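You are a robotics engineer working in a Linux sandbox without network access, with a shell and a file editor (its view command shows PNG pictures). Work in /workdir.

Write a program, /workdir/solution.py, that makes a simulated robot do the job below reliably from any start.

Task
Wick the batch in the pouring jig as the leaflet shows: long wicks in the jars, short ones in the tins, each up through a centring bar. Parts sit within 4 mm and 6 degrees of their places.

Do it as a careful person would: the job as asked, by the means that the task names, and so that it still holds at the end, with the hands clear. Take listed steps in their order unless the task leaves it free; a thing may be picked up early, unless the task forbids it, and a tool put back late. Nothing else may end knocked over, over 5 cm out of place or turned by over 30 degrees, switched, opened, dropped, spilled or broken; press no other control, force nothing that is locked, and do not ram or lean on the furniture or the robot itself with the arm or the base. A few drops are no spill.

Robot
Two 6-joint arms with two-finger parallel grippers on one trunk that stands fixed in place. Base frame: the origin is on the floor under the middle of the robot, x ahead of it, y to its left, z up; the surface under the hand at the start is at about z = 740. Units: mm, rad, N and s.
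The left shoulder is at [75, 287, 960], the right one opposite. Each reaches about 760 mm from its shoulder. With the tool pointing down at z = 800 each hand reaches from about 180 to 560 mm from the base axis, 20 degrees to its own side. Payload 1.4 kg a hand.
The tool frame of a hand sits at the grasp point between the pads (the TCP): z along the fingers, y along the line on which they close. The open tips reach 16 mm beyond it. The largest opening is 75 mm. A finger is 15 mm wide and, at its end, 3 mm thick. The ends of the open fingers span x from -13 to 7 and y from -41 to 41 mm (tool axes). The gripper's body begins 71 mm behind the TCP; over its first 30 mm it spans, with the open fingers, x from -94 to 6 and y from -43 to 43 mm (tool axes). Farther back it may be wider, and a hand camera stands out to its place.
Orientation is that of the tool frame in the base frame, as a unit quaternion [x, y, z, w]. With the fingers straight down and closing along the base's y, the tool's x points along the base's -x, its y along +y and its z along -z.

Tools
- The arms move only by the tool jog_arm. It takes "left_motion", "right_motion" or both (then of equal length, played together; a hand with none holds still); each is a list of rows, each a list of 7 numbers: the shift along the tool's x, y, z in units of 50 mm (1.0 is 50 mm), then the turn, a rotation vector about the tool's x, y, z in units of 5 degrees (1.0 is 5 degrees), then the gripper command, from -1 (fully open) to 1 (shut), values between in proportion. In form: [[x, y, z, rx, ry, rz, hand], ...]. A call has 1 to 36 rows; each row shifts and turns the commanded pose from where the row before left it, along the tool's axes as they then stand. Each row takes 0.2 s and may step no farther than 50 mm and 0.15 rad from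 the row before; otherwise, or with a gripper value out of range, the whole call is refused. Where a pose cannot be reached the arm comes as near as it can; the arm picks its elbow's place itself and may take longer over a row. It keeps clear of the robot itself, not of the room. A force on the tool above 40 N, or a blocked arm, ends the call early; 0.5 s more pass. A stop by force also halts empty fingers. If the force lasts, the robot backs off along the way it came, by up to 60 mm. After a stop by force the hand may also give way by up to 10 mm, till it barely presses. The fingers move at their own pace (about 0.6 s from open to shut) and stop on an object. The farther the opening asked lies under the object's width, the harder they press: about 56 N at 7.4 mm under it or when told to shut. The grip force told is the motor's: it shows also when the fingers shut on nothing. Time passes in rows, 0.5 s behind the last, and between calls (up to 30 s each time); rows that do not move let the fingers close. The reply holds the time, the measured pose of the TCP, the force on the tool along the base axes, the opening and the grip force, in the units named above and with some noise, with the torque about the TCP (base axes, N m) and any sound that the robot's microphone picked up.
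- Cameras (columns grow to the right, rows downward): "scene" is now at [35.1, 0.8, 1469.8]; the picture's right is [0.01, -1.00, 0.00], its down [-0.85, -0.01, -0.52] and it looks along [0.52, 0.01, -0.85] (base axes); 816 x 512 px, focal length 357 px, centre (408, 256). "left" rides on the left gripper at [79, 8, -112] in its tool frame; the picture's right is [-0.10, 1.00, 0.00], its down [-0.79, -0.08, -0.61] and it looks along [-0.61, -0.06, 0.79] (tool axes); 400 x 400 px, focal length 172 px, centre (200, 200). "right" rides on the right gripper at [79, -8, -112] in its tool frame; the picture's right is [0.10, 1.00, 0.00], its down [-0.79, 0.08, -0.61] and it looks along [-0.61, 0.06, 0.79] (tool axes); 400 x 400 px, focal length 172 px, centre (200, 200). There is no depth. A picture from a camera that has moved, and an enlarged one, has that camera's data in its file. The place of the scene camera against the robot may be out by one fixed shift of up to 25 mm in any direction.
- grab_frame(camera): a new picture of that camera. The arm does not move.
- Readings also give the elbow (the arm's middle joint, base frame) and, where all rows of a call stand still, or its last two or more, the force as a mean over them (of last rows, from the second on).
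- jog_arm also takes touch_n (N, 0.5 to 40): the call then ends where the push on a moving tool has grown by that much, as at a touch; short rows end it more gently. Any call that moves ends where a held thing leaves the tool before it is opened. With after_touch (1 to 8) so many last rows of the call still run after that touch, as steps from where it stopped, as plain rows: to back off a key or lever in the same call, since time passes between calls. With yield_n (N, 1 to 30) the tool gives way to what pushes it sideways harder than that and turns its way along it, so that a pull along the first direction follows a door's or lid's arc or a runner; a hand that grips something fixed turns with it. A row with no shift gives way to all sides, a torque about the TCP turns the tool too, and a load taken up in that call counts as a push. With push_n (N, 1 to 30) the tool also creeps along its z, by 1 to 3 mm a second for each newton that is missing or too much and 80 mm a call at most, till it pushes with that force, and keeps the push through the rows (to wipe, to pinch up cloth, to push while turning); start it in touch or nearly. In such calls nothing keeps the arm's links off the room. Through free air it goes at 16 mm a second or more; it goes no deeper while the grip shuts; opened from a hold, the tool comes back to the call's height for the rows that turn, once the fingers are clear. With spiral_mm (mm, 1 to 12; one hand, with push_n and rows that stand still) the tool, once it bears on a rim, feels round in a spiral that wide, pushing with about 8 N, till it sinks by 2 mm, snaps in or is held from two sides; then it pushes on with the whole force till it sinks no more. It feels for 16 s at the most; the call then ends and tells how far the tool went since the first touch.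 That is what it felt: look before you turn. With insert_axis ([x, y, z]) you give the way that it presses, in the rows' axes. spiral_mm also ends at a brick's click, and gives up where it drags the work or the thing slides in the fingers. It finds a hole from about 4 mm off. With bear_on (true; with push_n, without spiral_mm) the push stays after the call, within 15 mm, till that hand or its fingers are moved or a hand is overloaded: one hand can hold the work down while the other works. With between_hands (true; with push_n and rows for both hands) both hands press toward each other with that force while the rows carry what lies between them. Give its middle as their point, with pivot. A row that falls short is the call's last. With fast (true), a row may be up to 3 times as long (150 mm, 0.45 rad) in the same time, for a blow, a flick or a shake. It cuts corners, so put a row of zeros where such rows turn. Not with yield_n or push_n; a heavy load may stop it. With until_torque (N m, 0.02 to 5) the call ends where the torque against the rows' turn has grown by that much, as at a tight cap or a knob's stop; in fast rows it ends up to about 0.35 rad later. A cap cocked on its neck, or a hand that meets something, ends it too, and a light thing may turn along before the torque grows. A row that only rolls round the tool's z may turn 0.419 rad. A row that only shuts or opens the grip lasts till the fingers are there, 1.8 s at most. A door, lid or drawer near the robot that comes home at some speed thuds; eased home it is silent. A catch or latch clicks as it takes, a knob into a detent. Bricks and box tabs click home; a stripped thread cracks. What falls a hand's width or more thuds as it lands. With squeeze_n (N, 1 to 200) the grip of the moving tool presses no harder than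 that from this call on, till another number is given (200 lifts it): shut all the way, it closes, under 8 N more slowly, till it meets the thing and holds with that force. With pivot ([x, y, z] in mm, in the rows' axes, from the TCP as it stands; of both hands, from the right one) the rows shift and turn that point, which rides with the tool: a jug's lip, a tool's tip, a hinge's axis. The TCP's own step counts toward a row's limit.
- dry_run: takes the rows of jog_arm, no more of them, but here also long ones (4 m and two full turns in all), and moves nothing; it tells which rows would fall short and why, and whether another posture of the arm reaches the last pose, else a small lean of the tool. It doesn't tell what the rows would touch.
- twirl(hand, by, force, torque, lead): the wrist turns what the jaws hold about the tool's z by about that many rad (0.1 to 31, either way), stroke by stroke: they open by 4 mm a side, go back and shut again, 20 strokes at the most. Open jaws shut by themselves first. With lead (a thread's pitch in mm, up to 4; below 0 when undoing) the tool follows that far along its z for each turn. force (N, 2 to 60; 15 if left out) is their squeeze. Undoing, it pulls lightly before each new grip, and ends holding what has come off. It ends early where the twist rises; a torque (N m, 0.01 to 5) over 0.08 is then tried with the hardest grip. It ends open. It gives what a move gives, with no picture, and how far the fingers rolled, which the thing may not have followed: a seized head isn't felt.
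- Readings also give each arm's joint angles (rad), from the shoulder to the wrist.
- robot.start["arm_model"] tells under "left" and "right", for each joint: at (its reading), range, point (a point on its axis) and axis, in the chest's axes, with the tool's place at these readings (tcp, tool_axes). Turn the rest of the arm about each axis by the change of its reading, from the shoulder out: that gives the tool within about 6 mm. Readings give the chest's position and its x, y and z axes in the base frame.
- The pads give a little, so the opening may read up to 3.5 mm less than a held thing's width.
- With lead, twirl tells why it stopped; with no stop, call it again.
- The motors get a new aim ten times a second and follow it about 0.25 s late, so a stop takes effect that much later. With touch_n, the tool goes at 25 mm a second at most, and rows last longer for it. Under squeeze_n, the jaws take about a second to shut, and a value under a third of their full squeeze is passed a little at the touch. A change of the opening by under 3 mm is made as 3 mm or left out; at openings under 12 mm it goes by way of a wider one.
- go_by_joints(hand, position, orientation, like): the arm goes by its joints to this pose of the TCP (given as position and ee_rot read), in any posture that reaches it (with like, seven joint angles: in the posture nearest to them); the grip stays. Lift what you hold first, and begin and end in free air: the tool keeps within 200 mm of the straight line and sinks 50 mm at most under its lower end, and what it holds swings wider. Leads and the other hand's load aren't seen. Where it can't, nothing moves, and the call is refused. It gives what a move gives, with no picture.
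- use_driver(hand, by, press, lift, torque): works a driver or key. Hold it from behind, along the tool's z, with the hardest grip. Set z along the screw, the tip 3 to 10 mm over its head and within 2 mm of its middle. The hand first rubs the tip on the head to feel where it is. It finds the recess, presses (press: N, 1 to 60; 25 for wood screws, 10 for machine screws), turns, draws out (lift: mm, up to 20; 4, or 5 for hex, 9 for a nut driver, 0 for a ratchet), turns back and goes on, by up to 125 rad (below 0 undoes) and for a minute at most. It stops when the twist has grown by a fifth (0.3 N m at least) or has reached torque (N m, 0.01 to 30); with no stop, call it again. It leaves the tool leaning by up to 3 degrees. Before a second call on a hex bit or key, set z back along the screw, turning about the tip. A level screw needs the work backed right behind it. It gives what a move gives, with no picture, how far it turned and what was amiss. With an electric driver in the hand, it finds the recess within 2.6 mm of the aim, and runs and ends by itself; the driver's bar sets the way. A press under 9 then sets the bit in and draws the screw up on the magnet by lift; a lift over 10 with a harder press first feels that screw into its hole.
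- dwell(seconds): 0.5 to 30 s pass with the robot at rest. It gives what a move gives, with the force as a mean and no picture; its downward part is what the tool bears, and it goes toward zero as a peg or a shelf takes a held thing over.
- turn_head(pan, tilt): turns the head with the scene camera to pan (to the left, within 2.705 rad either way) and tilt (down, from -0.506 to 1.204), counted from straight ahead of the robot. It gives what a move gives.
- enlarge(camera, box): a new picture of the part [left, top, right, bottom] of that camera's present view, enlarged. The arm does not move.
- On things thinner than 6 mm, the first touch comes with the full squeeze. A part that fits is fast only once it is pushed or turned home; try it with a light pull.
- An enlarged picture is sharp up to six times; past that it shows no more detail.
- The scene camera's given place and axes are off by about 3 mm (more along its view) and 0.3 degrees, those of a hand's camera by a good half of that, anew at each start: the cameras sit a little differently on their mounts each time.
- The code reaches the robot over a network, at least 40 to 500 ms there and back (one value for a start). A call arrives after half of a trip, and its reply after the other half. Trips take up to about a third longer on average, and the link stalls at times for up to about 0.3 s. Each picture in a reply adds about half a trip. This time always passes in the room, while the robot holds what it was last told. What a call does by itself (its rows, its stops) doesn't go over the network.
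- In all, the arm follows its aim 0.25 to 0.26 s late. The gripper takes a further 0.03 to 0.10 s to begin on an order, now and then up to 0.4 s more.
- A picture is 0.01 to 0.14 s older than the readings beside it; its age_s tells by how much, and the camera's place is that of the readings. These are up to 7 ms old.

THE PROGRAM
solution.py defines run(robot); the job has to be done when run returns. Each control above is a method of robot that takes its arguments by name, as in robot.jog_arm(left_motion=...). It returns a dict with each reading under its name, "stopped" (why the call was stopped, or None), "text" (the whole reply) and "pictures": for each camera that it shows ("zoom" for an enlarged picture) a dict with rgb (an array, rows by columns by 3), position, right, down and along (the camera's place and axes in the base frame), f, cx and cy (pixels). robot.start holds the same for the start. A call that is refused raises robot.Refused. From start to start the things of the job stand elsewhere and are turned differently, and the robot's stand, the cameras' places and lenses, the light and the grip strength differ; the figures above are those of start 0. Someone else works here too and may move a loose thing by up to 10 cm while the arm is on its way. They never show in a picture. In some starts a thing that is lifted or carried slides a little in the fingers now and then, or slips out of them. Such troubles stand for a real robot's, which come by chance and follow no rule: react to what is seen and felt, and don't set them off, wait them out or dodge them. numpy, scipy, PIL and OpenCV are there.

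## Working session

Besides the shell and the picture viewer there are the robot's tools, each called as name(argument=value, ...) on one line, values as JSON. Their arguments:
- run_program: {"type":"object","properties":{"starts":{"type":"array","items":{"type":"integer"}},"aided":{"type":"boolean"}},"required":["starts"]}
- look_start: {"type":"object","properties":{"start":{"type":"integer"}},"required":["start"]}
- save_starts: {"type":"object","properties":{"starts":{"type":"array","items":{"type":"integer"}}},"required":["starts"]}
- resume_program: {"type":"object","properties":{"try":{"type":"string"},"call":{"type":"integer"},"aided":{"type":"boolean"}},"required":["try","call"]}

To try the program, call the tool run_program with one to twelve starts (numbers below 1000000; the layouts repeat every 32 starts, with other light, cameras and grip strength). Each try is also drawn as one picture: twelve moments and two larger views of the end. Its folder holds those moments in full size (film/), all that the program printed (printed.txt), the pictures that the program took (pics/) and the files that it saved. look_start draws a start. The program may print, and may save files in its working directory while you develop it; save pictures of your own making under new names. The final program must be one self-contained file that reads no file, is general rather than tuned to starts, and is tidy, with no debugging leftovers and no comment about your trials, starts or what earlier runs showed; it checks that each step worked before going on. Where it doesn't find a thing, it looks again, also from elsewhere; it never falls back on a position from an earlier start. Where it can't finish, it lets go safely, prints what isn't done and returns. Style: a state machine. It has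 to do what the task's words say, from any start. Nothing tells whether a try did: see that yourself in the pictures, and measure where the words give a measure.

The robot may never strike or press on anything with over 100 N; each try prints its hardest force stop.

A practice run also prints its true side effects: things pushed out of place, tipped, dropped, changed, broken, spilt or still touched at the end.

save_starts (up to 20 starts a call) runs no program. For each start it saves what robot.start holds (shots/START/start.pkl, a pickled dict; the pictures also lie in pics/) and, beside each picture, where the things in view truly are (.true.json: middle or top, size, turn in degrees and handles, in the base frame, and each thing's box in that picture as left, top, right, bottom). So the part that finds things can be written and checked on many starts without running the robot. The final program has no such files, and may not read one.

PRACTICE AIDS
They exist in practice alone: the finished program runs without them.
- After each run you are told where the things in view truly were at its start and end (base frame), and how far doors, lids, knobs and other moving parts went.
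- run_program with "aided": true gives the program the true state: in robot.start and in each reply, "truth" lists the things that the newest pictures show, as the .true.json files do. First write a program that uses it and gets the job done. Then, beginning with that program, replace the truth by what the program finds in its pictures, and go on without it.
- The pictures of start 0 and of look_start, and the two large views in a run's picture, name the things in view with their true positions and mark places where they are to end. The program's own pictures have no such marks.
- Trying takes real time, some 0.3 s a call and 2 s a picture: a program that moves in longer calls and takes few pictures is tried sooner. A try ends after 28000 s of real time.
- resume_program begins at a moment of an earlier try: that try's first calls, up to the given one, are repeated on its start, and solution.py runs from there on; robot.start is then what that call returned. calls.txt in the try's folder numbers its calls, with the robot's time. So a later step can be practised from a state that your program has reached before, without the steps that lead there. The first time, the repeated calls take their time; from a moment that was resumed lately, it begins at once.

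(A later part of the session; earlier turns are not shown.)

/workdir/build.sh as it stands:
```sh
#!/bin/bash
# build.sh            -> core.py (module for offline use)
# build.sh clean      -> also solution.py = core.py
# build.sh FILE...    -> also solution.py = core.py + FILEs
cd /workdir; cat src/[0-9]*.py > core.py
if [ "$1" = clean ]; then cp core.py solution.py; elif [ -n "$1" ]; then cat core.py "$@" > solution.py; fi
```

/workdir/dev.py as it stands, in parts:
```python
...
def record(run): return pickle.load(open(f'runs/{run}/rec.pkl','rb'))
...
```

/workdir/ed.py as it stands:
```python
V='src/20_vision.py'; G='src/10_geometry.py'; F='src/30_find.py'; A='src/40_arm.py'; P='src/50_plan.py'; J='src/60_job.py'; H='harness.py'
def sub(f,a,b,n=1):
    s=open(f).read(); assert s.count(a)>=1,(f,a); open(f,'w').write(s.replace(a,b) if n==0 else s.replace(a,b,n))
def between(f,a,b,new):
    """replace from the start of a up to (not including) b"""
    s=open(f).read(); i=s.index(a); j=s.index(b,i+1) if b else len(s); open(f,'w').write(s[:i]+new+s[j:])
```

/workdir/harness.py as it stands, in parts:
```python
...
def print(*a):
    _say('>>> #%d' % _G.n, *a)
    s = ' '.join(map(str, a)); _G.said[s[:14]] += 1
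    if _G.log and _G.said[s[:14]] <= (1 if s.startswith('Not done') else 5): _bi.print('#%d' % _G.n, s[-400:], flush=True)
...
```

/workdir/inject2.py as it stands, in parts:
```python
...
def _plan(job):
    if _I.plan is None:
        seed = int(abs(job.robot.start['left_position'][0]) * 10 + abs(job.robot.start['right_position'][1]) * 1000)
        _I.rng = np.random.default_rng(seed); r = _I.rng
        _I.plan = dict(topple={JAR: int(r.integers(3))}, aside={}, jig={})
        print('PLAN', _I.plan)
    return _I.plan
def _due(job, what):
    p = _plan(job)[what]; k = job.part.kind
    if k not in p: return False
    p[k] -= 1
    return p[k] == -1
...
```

View /workdir/v/m.png

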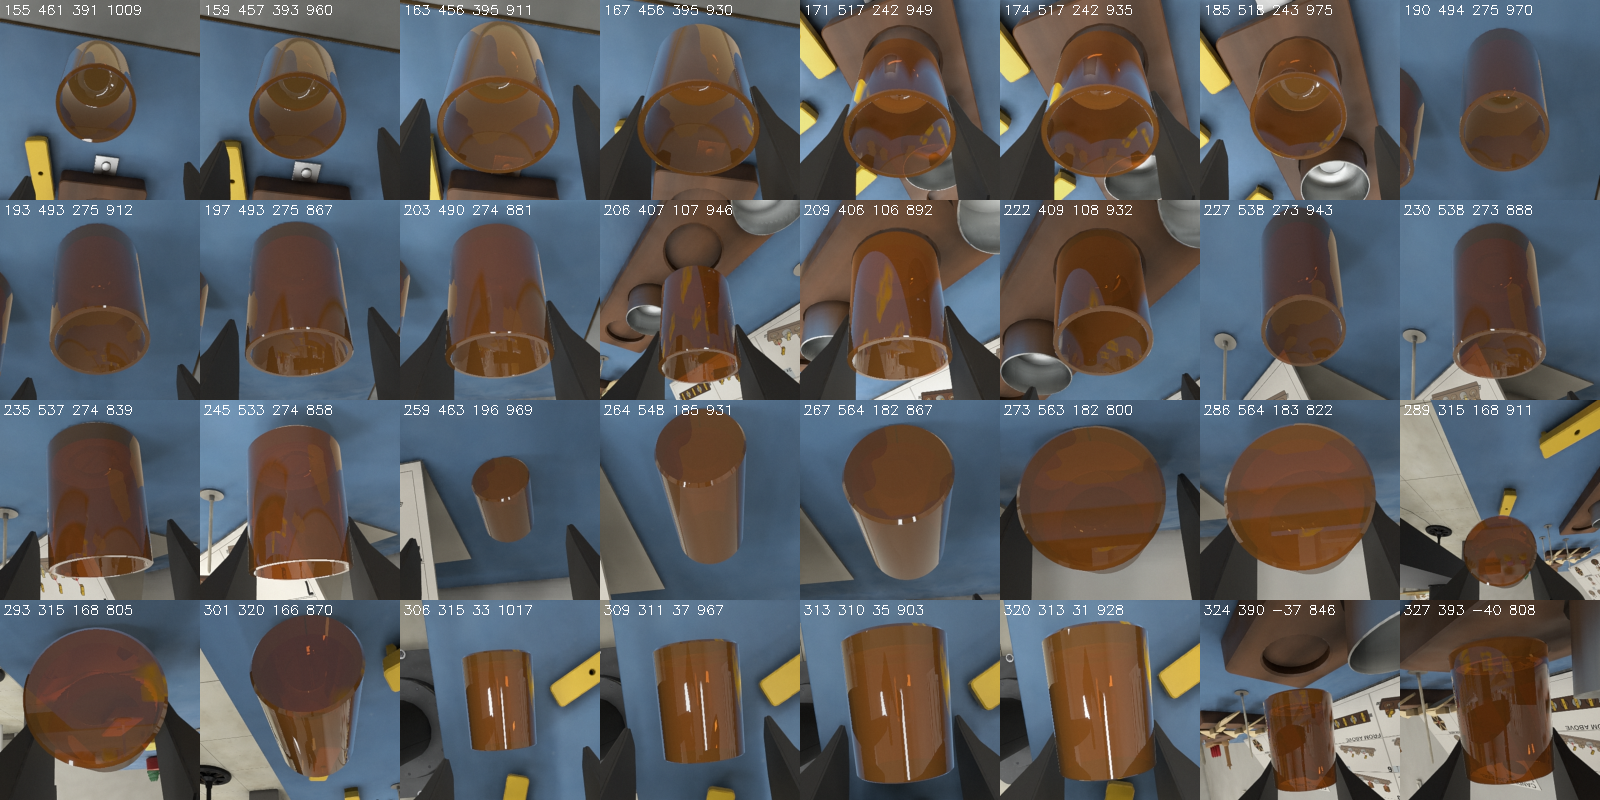

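```bash
cd /workdir && export OMP_NUM_THREADS=1 OPENBLAS_NUM_THREADS=1 && python - <<'E'
from ed import *
sub('inject2.py',"    p = _plan(job)[what]; k","    if not job.robot.start.get('truth'): return False\n    p = _plan(job)[what]; k")
E
python - <<'E'
from dev import *
print(bool(record('030_start236')[0].get('truth')))
E
grep -n "start" harness.py | head -8; awk 'length>120' src/*.py; rm -rf src_v29; cp -r src src_v29; ./build.sh clean && cp solution.py solution_v29.py; ./build.sh harness.py inject2.py && python -c "import solution"
```

```text
True
17:    if _G.log and _G.said[s[:14]] <= (1 if s.startswith('Not done') else 5): _bi.print('#%d' % _G.n, s[-400:], flush=True)
25:    def __init__(s, robot): s._r, s.start, s.Refused, s.log = robot, robot.start, robot.Refused, []
41:            extra = [l for l in r['text'].split('\n') if name == 'jog_arm' and not l.startswith(('t:', 'left', 'right', 'chest', 'head', 'truth'))]
112:        if not replay: _pk.dump((robot.start, rec.log, _G.snaps, _G.big), open('rec.pkl', 'wb')); _G.log.close()
```

run_program(starts=[229,235,247,250,251,252,253,254,255,256,257,258], aided=true)

```text
start 229: the program ran to its end; ended at 907 s after 633 calls; force stops 0; side effects: none; picture: runs/032_start229/film.png
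truly, at the start (base frame, mm): amber jar middle [512.0, 305.0, 774.0], turned 154.0 degrees; long wick middle [298.0, -115.0, 789.0], turned -103.0 degrees; centring bar middle [335.0, 282.0, 748.0], turned -11.0 degrees; low tin middle [593.0, 24.0, 760.0], turned -90.0 degrees; short wick middle [552.0, 417.0, 775.0], turned -87.0 degrees; centring bar middle [274.0, 210.0, 748.0], turned 121.0 degrees; amber jar middle [334.0, 377.0, 774.0], turned 17.0 degrees; long wick middle [358.0, -144.0, 789.0], turned -53.0 degrees; centring bar middle [340.0, 129.0, 748.0], turned -29.0 degrees; low tin middle [540.0, -61.0, 760.0], turned -82.0 degrees; short wick middle [615.0, 264.0, 775.0], turned -105.0 degrees; centring bar middle [333.0, 45.0, 748.0], turned -12.0 degrees; amber jar middle [516.0, 120.0, 774.0], turned -97.0 degrees; long wick middle [453.0, -165.0, 789.0], turned -87.0 degrees; centring bar middle [338.0, -36.0, 748.0], turned 36.0 degrees; rotor vane middle [434.0, -254.0, 764.0], turned 90.0 degrees
truly, at the end (base frame, mm): amber jar middle [436.0, -40.0, 787.0], turned -54.0 degrees; long wick middle [436.0, 120.0, 807.0], turned -72.0 degrees; centring bar middle [435.0, 280.0, 823.0], turned 0.0 degrees; low tin middle [435.0, 200.0, 773.0], turned -149.0 degrees; short wick middle [436.0, 41.0, 793.0], turned 179.0 degrees; centring bar middle [434.0, 201.0, 795.0], turned -180.0 degrees; amber jar middle [435.0, 279.0, 787.0], turned -173.0 degrees; long wick middle [436.0, 279.0, 807.0], turned 45.0 degrees; centring bar middle [435.0, 119.0, 823.0], turned 0.0 degrees; low tin middle [436.0, 40.0, 773.0], turned -142.0 degrees; short wick middle [435.0, 200.0, 793.0], turned 44.0 degrees; centring bar middle [436.0, -40.0, 823.0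], turned 0.0 degrees; amber jar middle [436.0, 121.0, 787.0], turned 24.0 degrees; centring bar middle [436.0, 41.0, 795.0], turned -180.0 degrees; rotor hub middle [340.0, -390.0, 755.0], turned -90.0 degrees; wax fir tree middle [365.0, -695.0, 768.0], turned -90.0 degrees
#54 PLAN {'topple': {'jar': 0}, 'aside': {}, 'jig': {}}
#125 STAGED drop jar 25
#126 Setback: the jar has left the fingers
#633 END t=906 real 786 cpu 94

start 235: the program ran to its end; ended at 942 s after 684 calls; force stops 0; side effects: none; picture: runs/032_start235/film.png
truly, at the start (base frame, mm): amber jar middle [513.0, 253.0, 774.0], turned 34.0 degrees; long wick middle [385.0, -100.0, 789.0], turned -89.0 degrees; centring bar middle [283.0, 268.0, 748.0], turned 123.0 degrees; low tin middle [521.0, -12.0, 760.0], turned 45.0 degrees; short wick middle [481.0, 402.0, 775.0], turned 90.0 degrees; centring bar middle [348.0, 374.0, 748.0], turned -90.0 degrees; amber jar middle [602.0, 273.0, 774.0], turned 112.0 degrees; long wick middle [338.0, -116.0, 789.0], turned -76.0 degrees; centring bar middle [293.0, 80.0, 748.0], turned -14.0 degrees; low tin middle [587.0, -126.0, 760.0], turned -105.0 degrees; short wick middle [294.0, 352.0, 775.0], turned -119.0 degrees; centring bar middle [257.0, 155.0, 748.0], turned 10.0 degrees; amber jar middle [540.0, 155.0, 774.0], turned -79.0 degrees; long wick middle [469.0, -162.0, 789.0], turned -71.0 degrees; centring bar middle [333.0, -40.0, 748.0], turned -159.0 degrees; rotor hub middle [340.0, -390.0, 755.0], turned -90.0 degrees
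truly, at the end (base frame, mm): amber jar middle [434.0, 120.0, 787.0], turned 5.0 degrees; long wick middle [435.0, 280.0, 807.0], turned 165.0 degrees; centring bar middle [435.0, 200.0, 795.0], turned 180.0 degrees; low tin middle [435.0, 199.0, 773.0], turned 105.0 degrees; short wick middle [436.0, 40.0, 793.0], turned 35.0 degrees; centring bar middle [436.0, 40.0, 795.0], turned -180.0 degrees; amber jar middle [434.0, 280.0, 787.0], turned 142.0 degrees; long wick middle [435.0, 119.0, 807.0], turned -21.0 degrees; centring bar middle [436.0, -41.0, 823.0], turned 180.0 degrees; low tin middle [436.0, 40.0, 773.0], turned 180.0 degrees; short wick middle [436.0, 199.0, 793.0], turned -43.0 degrees; centring bar middle [435.0, 280.0, 823.0], turned 0.0 degrees; amber jar middle [435.0, -40.0, 787.0], turned -50.0 degrees; long wick middle [436.0, -40.0, 807.0], turned 96.0 degrees; centring bar middle [434.0, 120.0, 823.0], turned 0.0 degrees; rotor hub middle [340.0, -390.0, 755.0], turned -90.0 degrees
#57 PLAN {'topple': {'jar': 1}, 'aside': {}, 'jig': {}}
#152 STAGED drop jar 25
#153 Setback: the jar has left the fingers
#684 END t=941 real 841 cpu 86

start 247: the program ran to its end; ended at 1311 s after 738 calls; force stops 0; side effects: none; picture: runs/032_start247/film.png
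truly, at the start (base frame, mm): amber jar middle [600.0, 109.0, 774.0], turned -123.0 degrees; long wick middle [349.0, -117.0, 789.0], turned -104.0 degrees; centring bar middle [389.0, 304.0, 748.0], turned -10.0 degrees; low tin middle [635.0, -1.0, 760.0], turned 69.0 degrees; short wick middle [414.0, 196.0, 775.0], turned -168.0 degrees; centring bar middle [356.0, 195.0, 748.0], turned 58.0 degrees; amber jar middle [651.0, 313.0, 774.0], turned 46.0 degrees; long wick middle [434.0, -120.0, 789.0], turned -76.0 degrees; centring bar middle [350.0, 98.0, 748.0], turned 5.0 degrees; low tin middle [662.0, -93.0, 760.0], turned 95.0 degrees; short wick middle [574.0, 389.0, 775.0], turned 106.0 degrees; centring bar middle [394.0, 8.0, 748.0], turned -34.0 degrees; amber jar middle [563.0, 238.0, 774.0], turned -94.0 degrees; long wick middle [481.0, -139.0, 789.0], turned -72.0 degrees; centring bar middle [391.0, -70.0, 748.0], turned 172.0 degrees; rotor vane middle [484.0, -254.0, 764.0], turned 90.0 degrees
truly, at the end (base frame, mm): amber jar middle [484.0, 280.0, 787.0], turned -49.0 degrees; long wick middle [485.0, 119.0, 807.0], turned -75.0 degrees; centring bar middle [485.0, 118.0, 823.0], turned 1.0 degrees; low tin middle [486.0, 40.0, 773.0], turned 68.0 degrees; short wick middle [486.0, 200.0, 793.0], turned -136.0 degrees; centring bar middle [486.0, 200.0, 795.0], turned 0.0 degrees; amber jar middle [486.0, -40.0, 787.0], turned -60.0 degrees; long wick middle [485.0, 279.0, 807.0], turned -178.0 degrees; centring bar middle [485.0, 40.0, 795.0], turned 0.0 degrees; low tin middle [486.0, 201.0, 773.0], turned 35.0 degrees; short wick middle [486.0, 40.0, 793.0], turned 63.0 degrees; centring bar middle [484.0, 280.0, 823.0], turned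 0.0 degrees; amber jar middle [484.0, 120.0, 787.0], turned -125.0 degrees; long wick middle [485.0, -40.0, 807.0], turned 138.0 degrees; centring bar middle [486.0, -40.0, 823.0], turned 180.0 degrees; rotor hub middle [390.0, -390.0, 755.0], turned -90.0 degrees
#59 PLAN {'topple': {'jar': 2}, 'aside': {}, 'jig': {}}
#226 STAGED drop jar 25
#227 Setback: the jar has left the fingers
#738 END t=1306 real 1067 cpu 119

start 250: the program ran to its end; ended at 1043 s after 621 calls; force stops 0; side effects: none; picture: runs/032_start250/film.png
truly, at the start (base frame, mm): amber jar middle [462.0, 226.0, 774.0], turned -84.0 degrees; long wick middle [335.0, -250.0, 789.0], turned -103.0 degrees; centring bar middle [619.0, 281.0, 748.0], turned -18.0 degrees; low tin middle [517.0, -70.0, 760.0], turned -28.0 degrees; short wick middle [571.0, 192.0, 775.0], turned -106.0 degrees; centring bar middle [225.0, 111.0, 748.0], turned 76.0 degrees; amber jar middle [565.0, 22.0, 774.0], turned -89.0 degrees; long wick middle [451.0, -166.0, 789.0], turned -81.0 degrees; centring bar middle [469.0, 128.0, 748.0], turned 76.0 degrees; low tin middle [519.0, -175.0, 760.0], turned -5.0 degrees; short wick middle [525.0, 250.0, 775.0], turned 10.0 degrees; centring bar middle [209.0, -301.0, 748.0], turned -155.0 degrees; amber jar middle [472.0, 27.0, 774.0], turned -65.0 degrees; long wick middle [448.0, -226.0, 789.0], turned -83.0 degrees; centring bar middle [240.0, -156.0, 748.0], turned 34.0 degrees; rotor vane middle [384.0, -354.0, 764.0], turned 90.0 degrees
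truly, at the end (base frame, mm): amber jar middle [385.0, 179.0, 787.0], turned 80.0 degrees; long wick middle [335.0, -250.0, 789.0], turned -103.0 degrees; centring bar middle [619.0, 281.0, 748.0], turned -18.0 degrees; low tin middle [385.0, -60.0, 773.0], turned 2.0 degrees; short wick middle [385.0, 101.0, 793.0], turned -77.0 degrees; centring bar middle [225.0, 111.0, 748.0], turned 76.0 degrees; amber jar middle [385.0, -139.0, 787.0], turned -119.0 degrees; long wick middle [451.0, -166.0, 789.0], turned -81.0 degrees; centring bar middle [469.0, 128.0, 748.0], turned 76.0 degrees; low tin middle [384.0, 100.0, 773.0], turned -140.0 degrees; short wick middle [599.0, 402.0, 746.0], turned 110.0 degrees; centring bar middle [209.0, -301.0, 748.0], turned -155.0 degrees; amber jar middle [385.0, 20.0, 787.0], turned -65.0 degrees; long wick middle [448.0, -226.0, 789.0], turned -83.0 degrees; centring bar middle [240.0, -156.0, 748.0], turned 34.0 degrees; rotor hub middle [290.0, -490.0, 755.0], turned -90.0 degrees
#63 REFUSED go_by_joints it found no way there; nothing moved
#97 REFUSED go_by_joints it found no way there; nothing moved
#118 REFUSED go_by_joints it found no way there; nothing moved
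#231 PLAN {'topple': {'jar': 0}, 'aside': {}, 'jig': {}}
#305 STAGED drop jar 25
#306 Setback: the jar has left the fingers
#338 REFUSED go_by_joints it found no way there; nothing moved
#360 REFUSED go_by_joints it found no way there; nothing moved
#560 Setback: no short wick is in view that a hand can take
#567 Setback: no short wick is in view that a hand can take
#573 Setback: no short wick is in view that a hand can take
#579 Setback: no short wick is in view that a hand can take
#585 Setback: no short wick is in view that a hand can take
#621 Not done: pocket 4 has no short wick in place
#621 END t=991 real 933 cpu 213

start 251: the program ran to its end; ended at 1321 s after 688 calls; force stops 0; side effects: none; picture: runs/032_start251/film.png
truly, at the start (base frame, mm): amber jar middle [570.0, 216.0, 774.0], turned -138.0 degrees; long wick middle [282.0, -323.0, 789.0], turned -92.0 degrees; centring bar middle [308.0, 222.0, 748.0], turned 4.0 degrees; low tin middle [567.0, -75.0, 760.0], turned 179.0 degrees; short wick middle [547.0, 33.0, 775.0], turned 148.0 degrees; centring bar middle [312.0, 132.0, 748.0], turned -118.0 degrees; amber jar middle [504.0, 105.0, 774.0], turned -118.0 degrees; long wick middle [393.0, -302.0, 789.0], turned -76.0 degrees; centring bar middle [288.0, 24.0, 748.0], turned 117.0 degrees; low tin middle [458.0, -225.0, 760.0], turned -6.0 degrees; short wick middle [440.0, 186.0, 775.0], turned 61.0 degrees; centring bar middle [229.0, -87.0, 748.0], turned 74.0 degrees; amber jar middle [481.0, -41.0, 774.0], turned 59.0 degrees; long wick middle [516.0, -257.0, 789.0], turned -111.0 degrees; centring bar middle [293.0, -140.0, 748.0], turned -98.0 degrees; rotor vane middle [384.0, -404.0, 764.0],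 turned 90.0 degrees
truly, at the end (base frame, mm): 
#58 PLAN {'topple': {'jar': 1}, 'aside': {}, 'jig': {}}
#150 STAGED drop jar 45
#151 Setback: the jar has left the fingers
#197 Setback: the jar or a thing near it is not where it was
#338 Setback: no short wick is in view that a hand can take
#394 REFUSED go_by_joints it found no way there; nothing moved
#552 Setback: no short wick is in view that a hand can take
#602 REFUSED go_by_joints it found no way there; nothing moved
#616 REFUSED go_by_joints it found no way there; nothing moved
#621 REFUSED go_by_joints it found no way there; nothing moved
#640 Setback: no short wick is in view that a hand can take
#647 Setback: no short wick is in view that a hand can take
#657 Setback: no short wick is in view that a hand can take
#688 Not done: pocket 4 has no short wick in place
#688 END t=1295 real 1237 cpu 341

start 252: the program ran to its end; ended at 1219 s after 657 calls; force stops 0; side effects: none; picture: runs/032_start252/film.png
truly, at the start (base frame, mm): amber jar middle [623.0, 137.0, 774.0], turned 54.0 degrees; long wick middle [259.0, -245.0, 789.0], turned -109.0 degrees; centring bar middle [236.0, 111.0, 748.0], turned -5.0 degrees; low tin middle [467.0, -187.0, 760.0], turned -34.0 degrees; short wick middle [303.0, -120.0, 775.0], turned -152.0 degrees; centring bar middle [236.0, 30.0, 748.0], turned 159.0 degrees; amber jar middle [493.0, 5.0, 774.0], turned -49.0 degrees; long wick middle [501.0, -343.0, 789.0], turned -110.0 degrees; centring bar middle [236.0, 226.0, 748.0], turned 110.0 degrees; low tin middle [471.0, -278.0, 760.0], turned 61.0 degrees; short wick middle [335.0, 184.0, 775.0], turned -172.0 degrees; centring bar middle [209.0, -86.0, 748.0], turned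 8.0 degrees; amber jar middle [527.0, -96.0, 774.0], turned -94.0 degrees; long wick middle [337.0, -350.0, 789.0], turned -97.0 degrees; centring bar middle [231.0, -311.0, 748.0], turned -131.0 degrees; rotor vane middle [384.0, -454.0, 764.0], turned 90.0 degrees
truly, at the end (base frame, mm): amber jar middle [384.0, 80.0, 787.0], turned -26.0 degrees; centring bar middle [385.0, 79.0, 823.0], turned 0.0 degrees; low tin middle [384.0, -160.0, 773.0], turned 71.0 degrees; short wick middle [385.0, -160.0, 793.0], turned -15.0 degrees; centring bar middle [385.0, -80.0, 823.0], turned -179.0 degrees; amber jar middle [385.0, -80.0, 787.0], turned -35.0 degrees; centring bar middle [385.0, -1.0, 795.0], turned 180.0 degrees; low tin middle [385.0, 0.0, 773.0], turned 61.0 degrees; short wick middle [386.0, -1.0, 793.0], turned 163.0 degrees; centring bar middle [384.0, -240.0, 823.0], turned 1.0 degrees; amber jar middle [385.0, -241.0, 787.0], turned 86.0 degrees; long wick middle [385.0, -80.0, 807.0], turned -38.0 degrees; centring bar middle [384.0, -160.0, 795.0], turned -179.0 degrees; rotor hub middle [290.0, -590.0, 755.0], turned -90.0 degrees; rotor vane middle [384.0, -572.0, 764.0], turned -90.0 degrees; rotor vane middle [384.0, -454.0, 764.0], turned 90.0 degrees
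#61 PLAN {'topple': {'jar': 2}, 'aside': {}, 'jig': {}}
#180 Setback: the jar or a thing near it is not where it was
#208 STAGED drop jar 25
#209 Setback: the jar has left the fingers
#657 END t=1214 real 1004 cpu 111

start 253: the program ran to its end; ended at 1086 s after 707 calls; force stops 0; side effects: none; picture: runs/032_start253/film.png
truly, at the start (base frame, mm): amber jar middle [249.0, 236.0, 774.0], turned -122.0 degrees; long wick middle [202.0, -268.0, 789.0], turned -109.0 degrees; centring bar middle [344.0, 284.0, 748.0], turned -115.0 degrees; low tin middle [478.0, -197.0, 760.0], turned 66.0 degrees; short wick middle [452.0, 146.0, 775.0], turned -135.0 degrees; centring bar middle [286.0, 120.0, 748.0], turned 28.0 degrees; amber jar middle [499.0, 23.0, 774.0], turned 15.0 degrees; long wick middle [263.0, -225.0, 789.0], turned -103.0 degrees; centring bar middle [288.0, -3.0, 748.0], turned -23.0 degrees; low tin middle [589.0, -290.0, 760.0], turned -177.0 degrees; centring bar middle [283.0, -96.0, 748.0], turned -50.0 degrees; amber jar middle [525.0, 126.0, 774.0], turned 121.0 degrees; long wick middle [433.0, -327.0, 789.0], turned -102.0 degrees; centring bar middle [318.0, -402.0, 748.0], turned -104.0 degrees; rotor vane middle [384.0, -404.0, 764.0], turned 90.0 degrees; rotor vane middle [440.0, -404.0, 764.0], turned 90.0 degrees
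truly, at the end (base frame, mm): amber jar middle [385.0, 130.0, 787.0], turned -47.0 degrees; long wick middle [385.0, -30.0, 807.0], turned -136.0 degrees; centring bar middle [385.0, 50.0, 795.0], turned 180.0 degrees; low tin middle [385.0, 50.0, 773.0], turned -113.0 degrees; short wick middle [385.0, 49.0, 793.0], turned 48.0 degrees; centring bar middle [385.0, 130.0, 823.0], turned 180.0 degrees; amber jar middle [385.0, -191.0, 787.0], turned -143.0 degrees; centring bar middle [385.0, -29.0, 823.0], turned 180.0 degrees; low tin middle [384.0, -110.0, 773.0], turned 18.0 degrees; short wick middle [385.0, -110.0, 793.0], turned 86.0 degrees; centring bar middle [384.0, -111.0, 795.0], turned -180.0 degrees; amber jar middle [384.0, -30.0, 787.0], turned 90.0 degrees; long wick middle [385.0, 130.0, 807.0], turned -73.0 degrees; centring bar middle [385.0, -190.0, 823.0], turned -180.0 degrees; rotor hub middle [290.0, -540.0, 755.0], turned -90.0 degrees; rotor vane middle [384.0, -522.0, 764.0], turned -90.0 degrees
#58 PLAN {'topple': {'jar': 2}, 'aside': {}, 'jig': {}}
#194 STAGED drop jar 65
#195 Setback: the jar has left the fingers
#707 END t=1084 real 948 cpu 108

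start 254: the program ran to its end; ended at 960 s after 737 calls; force stops 0; side effects: none; picture: runs/032_start254/film.png
truly, at the start (base frame, mm): amber jar middle [514.0, 205.0, 774.0], turned 116.0 degrees; long wick middle [276.0, -209.0, 789.0], turned -94.0 degrees; centring bar middle [321.0, 293.0, 748.0], turned 69.0 degrees; low tin middle [520.0, -50.0, 760.0], turned -49.0 degrees; short wick middle [330.0, 187.0, 775.0], turned -130.0 degrees; centring bar middle [314.0, 142.0, 748.0], turned 2.0 degrees; amber jar middle [613.0, 269.0, 774.0], turned -94.0 degrees; long wick middle [378.0, -188.0, 789.0], turned -102.0 degrees; centring bar middle [287.0, 100.0, 748.0], turned 2.0 degrees; low tin middle [581.0, -152.0, 760.0], turned -30.0 degrees; short wick middle [492.0, 328.0, 775.0], turned -130.0 degrees; centring bar middle [285.0, 34.0, 748.0], turned 125.0 degrees; amber jar middle [550.0, 89.0, 774.0], turned 139.0 degrees; long wick middle [425.0, -228.0, 789.0], turned -84.0 degrees; centring bar middle [278.0, -109.0, 748.0], turned 34.0 degrees; rotor vane middle [434.0, -304.0, 764.0], turned 90.0 degrees
truly, at the end (base frame, mm): amber jar middle [434.0, 230.0, 787.0], turned 101.0 degrees; long wick middle [435.0, 229.0, 807.0], turned -13.0 degrees; centring bar middle [434.0, 151.0, 795.0], turned 0.0 degrees; low tin middle [434.0, 150.0, 773.0], turned -4.0 degrees; short wick middle [434.0, 150.0, 793.0], turned -95.0 degrees; centring bar middle [436.0, 71.0, 823.0], turned 0.0 degrees; amber jar middle [435.0, -89.0, 787.0], turned -137.0 degrees; long wick middle [435.0, -90.0, 807.0], turned 74.0 degrees; centring bar middle [434.0, 230.0, 823.0], turned 0.0 degrees; low tin middle [435.0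, -10.0, 773.0], turned 149.0 degrees; short wick middle [435.0, -10.0, 793.0], turned 167.0 degrees; centring bar middle [435.0, -11.0, 795.0], turned 0.0 degrees; amber jar middle [436.0, 70.0, 787.0], turned -51.0 degrees; long wick middle [436.0, 70.0, 807.0], turned -24.0 degrees; centring bar middle [435.0, -91.0, 823.0], turned 0.0 degrees; rotor hub middle [340.0, -440.0, 755.0], turned -90.0 degrees
#61 PLAN {'topple': {'jar': 1}, 'aside': {}, 'jig': {}}
#167 STAGED drop jar 25
#168 Setback: the jar has left the fingers
#706 Trying again: the bar did not go over the wick
#737 END t=959 real 908 cpu 118

start 255: the program ran to its end; ended at 1101 s after 725 calls; force stops 0; side effects: none; picture: runs/032_start255/film.png
truly, at the start (base frame, mm): amber jar middle [549.0, 127.0, 774.0], turned -35.0 degrees; long wick middle [288.0, -280.0, 789.0], turned -102.0 degrees; centring bar middle [289.0, 227.0, 748.0], turned 101.0 degrees; low tin middle [535.0, -125.0, 760.0], turned -70.0 degrees; short wick middle [495.0, 32.0, 775.0], turned -124.0 degrees; centring bar middle [302.0, 79.0, 748.0], turned -139.0 degrees; amber jar middle [635.0, 220.0, 774.0], turned -114.0 degrees; long wick middle [404.0, -305.0, 789.0], turned -70.0 degrees; centring bar middle [322.0, -55.0, 748.0], turned 34.0 degrees; low tin middle [300.0, -401.0, 760.0], turned -50.0 degrees; short wick middle [444.0, 249.0, 775.0], turned -40.0 degrees; centring bar middle [269.0, -116.0, 748.0], turned -14.0 degrees; amber jar middle [540.0, -220.0, 774.0], turned 8.0 degrees; long wick middle [517.0, -318.0, 789.0], turned -101.0 degrees; centring bar middle [302.0, -225.0, 748.0], turned -154.0 degrees; rotor vane middle [434.0, -404.0, 764.0], turned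 90.0 degrees
truly, at the end (base frame, mm): amber jar middle [434.0, 130.0, 787.0], turned 178.0 degrees; centring bar middle [434.0, 49.0, 795.0], turned 180.0 degrees; low tin middle [436.0, -109.0, 773.0], turned -101.0 degrees; short wick middle [436.0, -109.0, 793.0], turned -165.0 degrees; centring bar middle [434.0, -30.0, 823.0], turned -180.0 degrees; amber jar middle [434.0, -30.0, 787.0], turned -163.0 degrees; long wick middle [435.0, -30.0, 807.0], turned -9.0 degrees; centring bar middle [435.0, 131.0, 823.0], turned -180.0 degrees; low tin middle [435.0, 50.0, 773.0], turned 129.0 degrees; short wick middle [435.0, 50.0, 793.0], turned -68.0 degrees; centring bar middle [435.0, -190.0, 823.0], turned 0.0 degrees; amber jar middle [434.0, -190.0, 787.0], turned 34.0 degrees; long wick middle [435.0, 131.0, 807.0], turned 157.0 degrees; centring bar middle [435.0, -110.0, 795.0], turned -180.0 degrees; rotor hub middle [340.0, -540.0, 755.0], turned -90.0 degrees; rotor vane middle [434.0, -522.0, 764.0], turned -90.0 degrees
#58 PLAN {'topple': {'jar': 0}, 'aside': {}, 'jig': {}}
#149 STAGED drop jar 25
#150 Setback: the jar has left the fingers
#243 Setback: the jar has left the fingers
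#725 END t=1098 real 902 cpu 93

start 256: the program ran to its end; ended at 956 s after 682 calls; force stops 0; side effects: none; picture: runs/032_start256/film.png
truly, at the start (base frame, mm): amber jar middle [393.0, 210.0, 774.0], turned 167.0 degrees; long wick middle [314.0, -145.0, 789.0], turned -59.0 degrees; centring bar middle [598.0, 223.0, 748.0], turned 170.0 degrees; low tin middle [627.0, -93.0, 760.0], turned 71.0 degrees; centring bar middle [321.0, 36.0, 748.0], turned 36.0 degrees; amber jar middle [559.0, 133.0, 774.0], turned 13.0 degrees; long wick middle [462.0, -261.0, 789.0], turned -61.0 degrees; centring bar middle [409.0, 28.0, 748.0], turned -95.0 degrees; low tin middle [554.0, -193.0, 760.0], turned 10.0 degrees; short wick middle [456.0, 304.0, 775.0], turned -54.0 degrees; centring bar middle [381.0, -145.0, 748.0], turned -32.0 degrees; amber jar middle [641.0, 35.0, 774.0], turned -105.0 degrees; long wick middle [592.0, -261.0, 789.0], turned -81.0 degrees; centring bar middle [647.0, -242.0, 748.0], turned -79.0 degrees; rotor hub middle [390.0, -490.0, 755.0], turned -90.0 degrees; rotor vane middle [484.0, -472.0, 764.0], turned -90.0 degrees
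truly, at the end (base frame, mm): amber jar middle [485.0, 180.0, 787.0], turned 167.0 degrees; long wick middle [485.0, 180.0, 807.0], turned 128.0 degrees; centring bar middle [485.0, 181.0, 823.0], turned 180.0 degrees; low tin middle [485.0, 100.0, 773.0], turned 115.0 degrees; centring bar middle [485.0, 99.0, 795.0], turned 0.0 degrees; amber jar middle [484.0, 20.0, 787.0], turned -17.0 degrees; centring bar middle [486.0, -140.0, 823.0], turned -180.0 degrees; low tin middle [485.0, -60.0, 773.0], turned 175.0 degrees; short wick middle [486.0, 100.0, 793.0], turned 110.0 degrees; centring bar middle [485.0, -61.0, 795.0], turned 0.0 degrees; amber jar middle [485.0, -140.0, 787.0], turned -90.0 degrees; long wick middle [484.0, 19.0, 807.0], turned -46.0 degrees; centring bar middle [485.0, 17.0, 823.0], turned 0.0 degrees; rotor hub middle [390.0, -490.0, 755.0], turned -90.0 degrees; rotor vane middle [484.0, -472.0, 764.0], turned -90.0 degrees; rotor vane middle [484.0, -354.0, 764.0], turned 90.0 degrees
#49 Setback: the jar or a thing near it is not where it was
#70 PLAN {'topple': {'jar': 0}, 'aside': {}, 'jig': {}}
#75 STAGED drop jar 45
#76 Setback: the jar has left the fingers
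#682 END t=955 real 853 cpu 102

start 257: the program ran to its end; ended at 1145 s after 766 calls; force stops 0; side effects: none; picture: runs/032_start257/film.png
truly, at the start (base frame, mm): amber jar middle [268.0, 158.0, 774.0], turned 178.0 degrees; long wick middle [380.0, -293.0, 789.0], turned -94.0 degrees; centring bar middle [337.0, -30.0, 748.0], turned -22.0 degrees; low tin middle [512.0, -196.0, 760.0], turned 16.0 degrees; short wick middle [328.0, 228.0, 775.0], turned 85.0 degrees; centring bar middle [262.0, 24.0, 748.0], turned 171.0 degrees; amber jar middle [513.0, 187.0, 774.0], turned -52.0 degrees; long wick middle [563.0, -308.0, 789.0], turned -65.0 degrees; centring bar middle [592.0, 62.0, 748.0], turned 5.0 degrees; low tin middle [597.0, -230.0, 760.0], turned -84.0 degrees; short wick middle [533.0, 20.0, 775.0], turned 4.0 degrees; centring bar middle [295.0, -264.0, 748.0], turned -83.0 degrees; amber jar middle [526.0, -71.0, 774.0], turned -90.0 degrees; long wick middle [418.0, -310.0, 789.0], turned -100.0 degrees; centring bar middle [311.0, -107.0, 748.0], turned 68.0 degrees; rotor vane middle [434.0, -404.0, 764.0], turned 90.0 degrees
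truly, at the end (base frame, mm): amber jar middle [435.0, -30.0, 787.0], turned -24.0 degrees; long wick middle [435.0, -30.0, 807.0], turned -80.0 degrees; centring bar middle [435.0, -29.0, 823.0], turned 0.0 degrees; low tin middle [434.0, -109.0, 773.0], turned -29.0 degrees; short wick middle [436.0, 50.0, 793.0], turned -109.0 degrees; centring bar middle [435.0, -191.0, 823.0], turned 180.0 degrees; amber jar middle [434.0, 130.0, 787.0], turned -52.0 degrees; long wick middle [435.0, 130.0, 807.0], turned -21.0 degrees; centring bar middle [435.0, 130.0, 823.0], turned 0.0 degrees; low tin middle [435.0, 50.0, 773.0], turned -9.0 degrees; centring bar middle [435.0, -110.0, 795.0], turned -180.0 degrees; amber jar middle [434.0, -190.0, 787.0], turned 105.0 degrees; centring bar middle [436.0, 50.0, 795.0], turned -180.0 degrees; rotor hub middle [340.0, -540.0, 755.0], turned -90.0 degrees; rotor vane middle [434.0, -522.0, 764.0], turned -90.0 degrees; rotor vane middle [434.0, -404.0, 764.0], turned 90.0 degrees
#63 PLAN {'topple': {'jar': 1}, 'aside': {}, 'jig': {}}
#162 STAGED drop jar 65
#163 Setback: the jar has left the fingers
#172 REFUSED go_by_joints it found no way there; nothing moved
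#223 Setback: the jar has left the fingers
#766 END t=1144 real 1050 cpu 149

start 258: the program ran to its end; ended at 1025 s after 744 calls; force stops 0; side effects: none; picture: runs/032_start258/film.png
truly, at the start (base frame, mm): amber jar middle [234.0, 282.0, 774.0], turned 168.0 degrees; long wick middle [313.0, -283.0, 789.0], turned -84.0 degrees; centring bar middle [248.0, -7.0, 748.0], turned -113.0 degrees; low tin middle [236.0, -146.0, 760.0], turned -133.0 degrees; short wick middle [562.0, 91.0, 775.0], turned -172.0 degrees; centring bar middle [260.0, 109.0, 748.0], turned -83.0 degrees; amber jar middle [533.0, 222.0, 774.0], turned 61.0 degrees; long wick middle [333.0, -244.0, 789.0], turned -80.0 degrees; centring bar middle [329.0, -41.0, 748.0], turned -90.0 degrees; low tin middle [515.0, -169.0, 760.0], turned 87.0 degrees; short wick middle [499.0, 286.0, 775.0], turned -108.0 degrees; centring bar middle [548.0, -66.0, 748.0], turned 104.0 degrees; amber jar middle [475.0, 27.0, 774.0], turned -5.0 degrees; long wick middle [531.0, -248.0, 789.0], turned -71.0 degrees; centring bar middle [232.0, -291.0, 748.0], turned 73.0 degrees; rotor vane middle [384.0, -354.0, 764.0], turned 90.0 degrees
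truly, at the end (base frame, mm): amber jar middle [384.0, 20.0, 787.0], turned 18.0 degrees; long wick middle [385.0, 21.0, 807.0], turned -64.0 degrees; centring bar middle [383.0, -61.0, 795.0], turned -180.0 degrees; low tin middle [385.0, 101.0, 773.0], turned 78.0 degrees; short wick middle [384.0, -60.0, 793.0], turned 160.0 degrees; centring bar middle [385.0, 101.0, 795.0], turned 0.0 degrees; amber jar middle [384.0, 179.0, 787.0], turned 60.0 degrees; long wick middle [385.0, -140.0, 807.0], turned -113.0 degrees; centring bar middle [384.0, 179.0, 823.0], turned 179.0 degrees; low tin middle [384.0, -60.0, 773.0], turned 100.0 degrees; short wick middle [385.0, 100.0, 793.0], turned 42.0 degrees; centring bar middle [385.0, 20.0, 823.0], turned -179.0 degrees; amber jar middle [384.0, -141.0, 787.0], turned 60.0 degrees; long wick middle [385.0, 180.0, 807.0], turned 140.0 degrees; centring bar middle [384.0, -139.0, 823.0], turned 0.0 degrees; rotor hub middle [290.0, -490.0, 755.0], turned -90.0 degrees
#58 PLAN {'topple': {'jar': 2}, 'aside': {}, 'jig': {}}
#154 Setback: the jar or a thing near it is not where it was
#251 STAGED drop jar 45
#252 Setback: the jar has left the fingers
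#744 END t=1024 real 907 cpu 105
```

```bash
cd /workdir && export OMP_NUM_THREADS=1 OPENBLAS_NUM_THREADS=1 && cp solution_v28.py solution.py; for r in 250 251; do echo == $r; grep -E "CHOOSE|Setback|TOPPLED|SURVEY|STAGED|REFUSED| cal " runs/032_start$r/log.txt | cut -c1-170 | head -34; echo ..; grep -E "SEARCH" runs/032_start$r/log.txt | cut -c1-170 | awk 'NR<=6 || NR%8==0'; done
```

```text
== 250
#12 SURVEY {'jar': 3, 'tin': 2, 'bar': 5, 'long wick': 3, 'short wick': 1} [0, 0, 0, 0, 0]
  #16 cal left [ 2.8 15.3 -1.9  1.   2.   0.3]
  #20 cal left [-0.8  2.3 -3.6 -0.2  0.8 -0.3]
  #24 cal left [ 0.5 -2.5 -0.5 -0.4  0.4 -0.4]
  #28 cal left [-0.3  0.6  0.4 -0.5 -0.1  0.2]
  #33 cal right [ 4.6  7.6 -2.8 -1.5 -0.7  2.8]
  #37 cal right [ 0.7 -0.1 -2.8 -0.8 -0.1  0.2]
  #41 cal right [-2.8  1.8  0.6  0.2 -0.4  0.4]
  #45 cal right [-0.2 -0.3 -0.1  0.2 -0.  -0.2]
>>> #63 REFUSED go_by_joints it found no way there; nothing moved
>>> #97 REFUSED go_by_joints it found no way there; nothing moved
>>> #118 REFUSED go_by_joints it found no way there; nothing moved
#217 t=412 CHOOSE tin at [ 522.3 -166.3] -> 1 right tilt 0 az -60/165 open 74 gap 13/6
#253 t=469 CHOOSE tin at [520.3 -62. ] -> 3 right tilt 0 az -75/-45 open 74 gap 14/6
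#287 t=514 CHOOSE jar at [467.1 234.5] -> 2 left tilt 0 az 75/-135 open 74 gap 18/17
>>> #305 STAGED drop jar 25
>>> #306 Setback: the jar has left the fingers
#313 SURVEY {'jar': 3, 'bar': 5, 'long wick': 3, 'short wick': 1} [0, 1, 0, 1, 0]
>>> #338 REFUSED go_by_joints it found no way there; nothing moved
>>> #360 REFUSED go_by_joints it found no way there; nothing moved
>>> #394 REFUSED go_by_joints it found no way there; nothing moved
>>> #403 REFUSED go_by_joints it found no way there; nothing moved
#425 t=815 CHOOSE jar at [521.1 264.4] -> 0 left tilt 0 az 90/-105 open 74 gap 31/34
#455 t=859 CHOOSE jar at [476.2  35. ] -> 2 left tilt 0 az -135/-135 open 74 gap 18/17
#488 t=898 CHOOSE jar at [569.4  29.9] -> 4 left tilt 32 az -30/-60 open 74 gap 35/26
#521 t=938 CHOOSE short wick at [577.3 199.7] -> 1 left tilt -12 az -120/-90 open 30 gap 36/10
>>> #560 Setback: no short wick is in view that a hand can take
#567 SURVEY {'bar': 5, 'long wick': 3} [1, 2, 1, 1, 1]
>>> #567 Setback: no short wick is in view that a hand can take
#573 SURVEY {'bar': 5, 'long wick': 3} [1, 2, 1, 1, 1]
>>> #573 Setback: no short wick is in view that a hand can take
#579 SURVEY {'bar': 5, 'long wick': 3} [1, 2, 1, 1, 1]
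>>> #579 Setback: no short wick is in view that a hand can take
#585 SURVEY {'bar': 5, 'long wick': 3} [1, 2, 1, 1, 1]
..
#50 SEARCH [ 232.5  394.3 1010.7] FAILED {'jar': 3, 'tin': 2, 'bar': 5, 'long wick': 3, 'short wick': 1} 11533.0
#55 SEARCH [ 233.8 -361.4 1013.1] [ 1.3 -1.9  1.4  0.2 -0.  -0.1] {'jar': 3, 'tin': 2, 'bar': 5, 'long wick': 3, 'short wick': 1} 10349.0
#60 SEARCH [554.6 170.1 911.5] [-2.  -6.4  2.2 -0.4  1.  -0.1] {'jar': 3, 'tin': 2, 'bar': 5, 'long wick': 3, 'short wick': 1} 8310.0
#65 SEARCH [ 169.4 -378.6 1023.2] [ 0.9  1.5  2.   0.6 -0.2 -0. ] {'jar': 3, 'tin': 2, 'bar': 5, 'long wick': 3, 'short wick': 1} 7312.0
#71 SEARCH [ 171.4  183.8 1009.1] [ 0.9  1.7 -0.4 -0.1 -0.   0. ] {'jar': 3, 'tin': 2, 'bar': 5, 'long wick': 3, 'short wick': 1} 6201.0
#76 SEARCH [ 176.7 -205.3 1008.4] [ 0.   0.5 -1.5 -0.1 -0.1 -0.3] {'jar': 3, 'tin': 2, 'bar': 5, 'long wick': 3, 'short wick': 1} 5312.0
#85 SEARCH [ 251.   309.8 1010. ] [-0.2  0.6 -0.6 -0.5  0.1  0. ] {'jar': 3, 'tin': 2, 'bar': 5, 'long wick': 3, 'short wick': 1} 3648.0
#120 SEARCH [ 267.5 -260.1 1011.9] [ 0.1  0.7 -1.9 -0.1 -0.3 -0.1] {'jar': 3, 'tin': 2, 'bar': 5, 'long wick': 3, 'short wick': 1} 993.0
#155 SEARCH [ 510.1  236.7 1011.4] [-0.2  0.7 -0.1 -0.1  0.   0. ] {'jar': 3, 'tin': 2, 'bar': 5, 'long wick': 3, 'short wick': 1} 176.0
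#190 SEARCH [ 445.3 -125.   971.8] [-0.8  0.8 -0.1  0.3  0.4  0.3] {'jar': 3, 'tin': 2, 'bar': 5, 'long wick': 3, 'short wick': 1} 20.0
#321 SEARCH [491.4 115.4 994.2] [-0.4  0.9  0.  -0.1  0.1  0. ] {'jar': 3, 'bar': 5, 'long wick': 3, 'short wick': 1} 13146.0
#362 SEARCH [ 163.2  367.1 1019.3] [ 0.4  0.1  0.8 -0.3 -0.1  0.1] {'jar': 3, 'bar': 5, 'long wick': 3, 'short wick': 1} 3643.0
#405 SEARCH [ 252.7 -253.8 1018.2] [ 0.9  0.8  0.2  0.3 -0.3 -0.1] {'jar': 3, 'bar': 5, 'long wick': 3, 'short wick': 1} 1145.0
== 251
#12 SURVEY {'jar': 3, 'tin': 2, 'bar': 5, 'short wick': 2, 'long wick': 3} [0, 0, 0, 0, 0]
  #16 cal left [ -4.2 -12.6  -2.6  -1.7  -4.8  -1.2]
  #20 cal left [ 0.  -1.8  5.6  1.3 -1.   0.7]
  #24 cal left [-4.9  1.   0.5 -0.7 -0.2 -0.4]
  #28 cal left [-1.   0.9 -1.7  0.1 -0.3  0.3]
  #33 cal right [ 3.  -6.8 -1.4 -2.7  0.9  0.8]
  #37 cal right [-0.5 -1.4 -4.  -0.4  0.7  0.1]
  #41 cal right [ 0.7  2.5  0.4  0.3 -0.3  0.5]
  #45 cal right [-0.5 -0.2  0.2  0.2 -0.1 -0.3]
#46 t=64 CHOOSE tin at [ 447.1 -225.8] -> 3 right tilt 16 az -15/135 open 74 gap 17/5
#73 t=100 CHOOSE tin at [555.5 -75.3] -> 1 right tilt 24 az 15/105 open 74 gap 14/5
#103 t=142 CHOOSE jar at [469.5 -41.5] -> 4 right tilt 0 az 135/105 open 74 gap 20/34
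#131 t=178 CHOOSE jar at [492.6 104.5] -> 0 left tilt 0 az 75/60 open 74 gap 29/30
>>> #150 STAGED drop jar 45
>>> #151 Setback: the jar has left the fingers
#158 SURVEY {'jar': 2, 'bar': 5, 'short wick': 2, 'long wick': 3} [0, 1, 0, 1, 1]
#162 TOPPLED jar [517.6  36.  767. ] 35.610118284342526 true-est [0.5 0.5 0. ] tilt 90/90.0
#162 t=239 CHOOSE jar at [489.9  16.2] -> [407.5 214.8 767. ] left tilt 132 az 36/90 open 74 gap 15/16
#193 t=286 CHOOSE jar at [418.6 211.3] -> 2 left tilt 56 az 88/-75 open 74 gap 12/26
>>> #197 Setback: the jar or a thing near it is not where it was
#204 SURVEY {'jar': 2, 'bar': 5, 'short wick': 1, 'long wick': 3} [0, 1, 0, 1, 1]
#217 TOPPLED jar [419.7 244.9 767. ] 87.19557730153126 true-est [-0.1  1.4 -1. ] tilt 90/90.0
#217 TOPPLED short wick [420.8 124.6 745.8] 92.97988900381033 true-est [ 8.1 60.7 29.2] tilt 0/96.9
#217 t=338 CHOOSE jar at [418.1 211. ] -> 2 left tilt -44 az -93/-165 open 74 gap 27/12
#267 t=428 CHOOSE jar at [558.3 215.1] -> 0 left tilt 24 az -15/-45 open 74 gap 32/19
#303 t=476 CHOOSE short wick at [429.1 185.1] -> 1 left tilt 0 az 75/60 open 30 gap 24/8
>>> #338 Setback: no short wick is in view that a hand can take
#345 SURVEY {'bar': 5, 'long wick': 3, 'short wick': 1} [1, 2, 1, 1, 1]
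>>> #394 REFUSED go_by_joints it found no way there; nothing moved
>>> #552 Setback: no short wick is in view that a hand can take
#559 SURVEY {'bar': 5, 'long wick': 3} [1, 2, 1, 1, 1]
>>> #602 REFUSED go_by_joints it found no way there; nothing moved
>>> #616 REFUSED go_by_joints it found no way there; nothing moved
>>> #621 REFUSED go_by_joints it found no way there; nothing moved
..
#208 SEARCH [ 375.4  203.6 1011.7] [-1.6  1.2 -1.2  0.1  0.   0. ] {'jar': 2, 'bar': 5, 'short wick': 2, 'long wick': 3} 15622.0
#354 SEARCH [357.7 132.1 992.5] [-1.2 -0.1 -0.5 -0.1  0.2 -0.1] {'bar': 5, 'long wick': 3} 12570.0
#359 SEARCH [ 298.7  -25.8 1008. ] [ 2.1 -1.  -1.1 -0.1 -0.  -0.2] {'bar': 5, 'long wick': 3} 11000.0
#363 SEARCH [ 541.2  -56.5 1010.1] [-1.4  0.7 -0.   0.1  0.4  0.2] {'bar': 5, 'long wick': 3, 'short wick': 1} 9546.0
#372 SEARCH [ 304.9  218.3 1009.8] [ 0.8 -0.1  0.5  0.   0.   0.1] {'bar': 5, 'long wick': 3} 8133.0
#377 SEARCH [ 210.8 -399.8 1012.9] FAILED {'bar': 5, 'long wick': 3} 6869.0
#387 SEARCH [ 265.4  -43.7 1008.4] [ 0.1 -1.  -0.   0.   0.   0.2] {'bar': 5, 'long wick': 3} 5056.0
#421 SEARCH [ 235.   229.1 1009.4] [ 0.5 -0.3  0.1 -0.2 -0.4  0.1] {'bar': 5, 'long wick': 3} 1566.0
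#459 SEARCH [472.5 436.8 943.8] FAILED {'bar': 5, 'long wick': 3} 520.0
#500 SEARCH [ 488.2 -239.7  940.8] FAILED {'bar': 5, 'long wick': 3} 62.0
#538 SEARCH [ 202.1 -463.5 1010.8] FAILED {'bar': 5, 'long wick': 3} 5.0
#586 SEARCH [ 291.2  219.9 1011.5] [ 0.1 -0.3  0.3 -0.   0.1  0.1] {'bar': 5, 'long wick': 3} 6552.0
#623 SEARCH [ 162.1  398.  1015. ] [-0.  -0.4  0.7 -0.5 -0.1  0.4] {'bar': 5, 'long wick': 3} 1746.0
```

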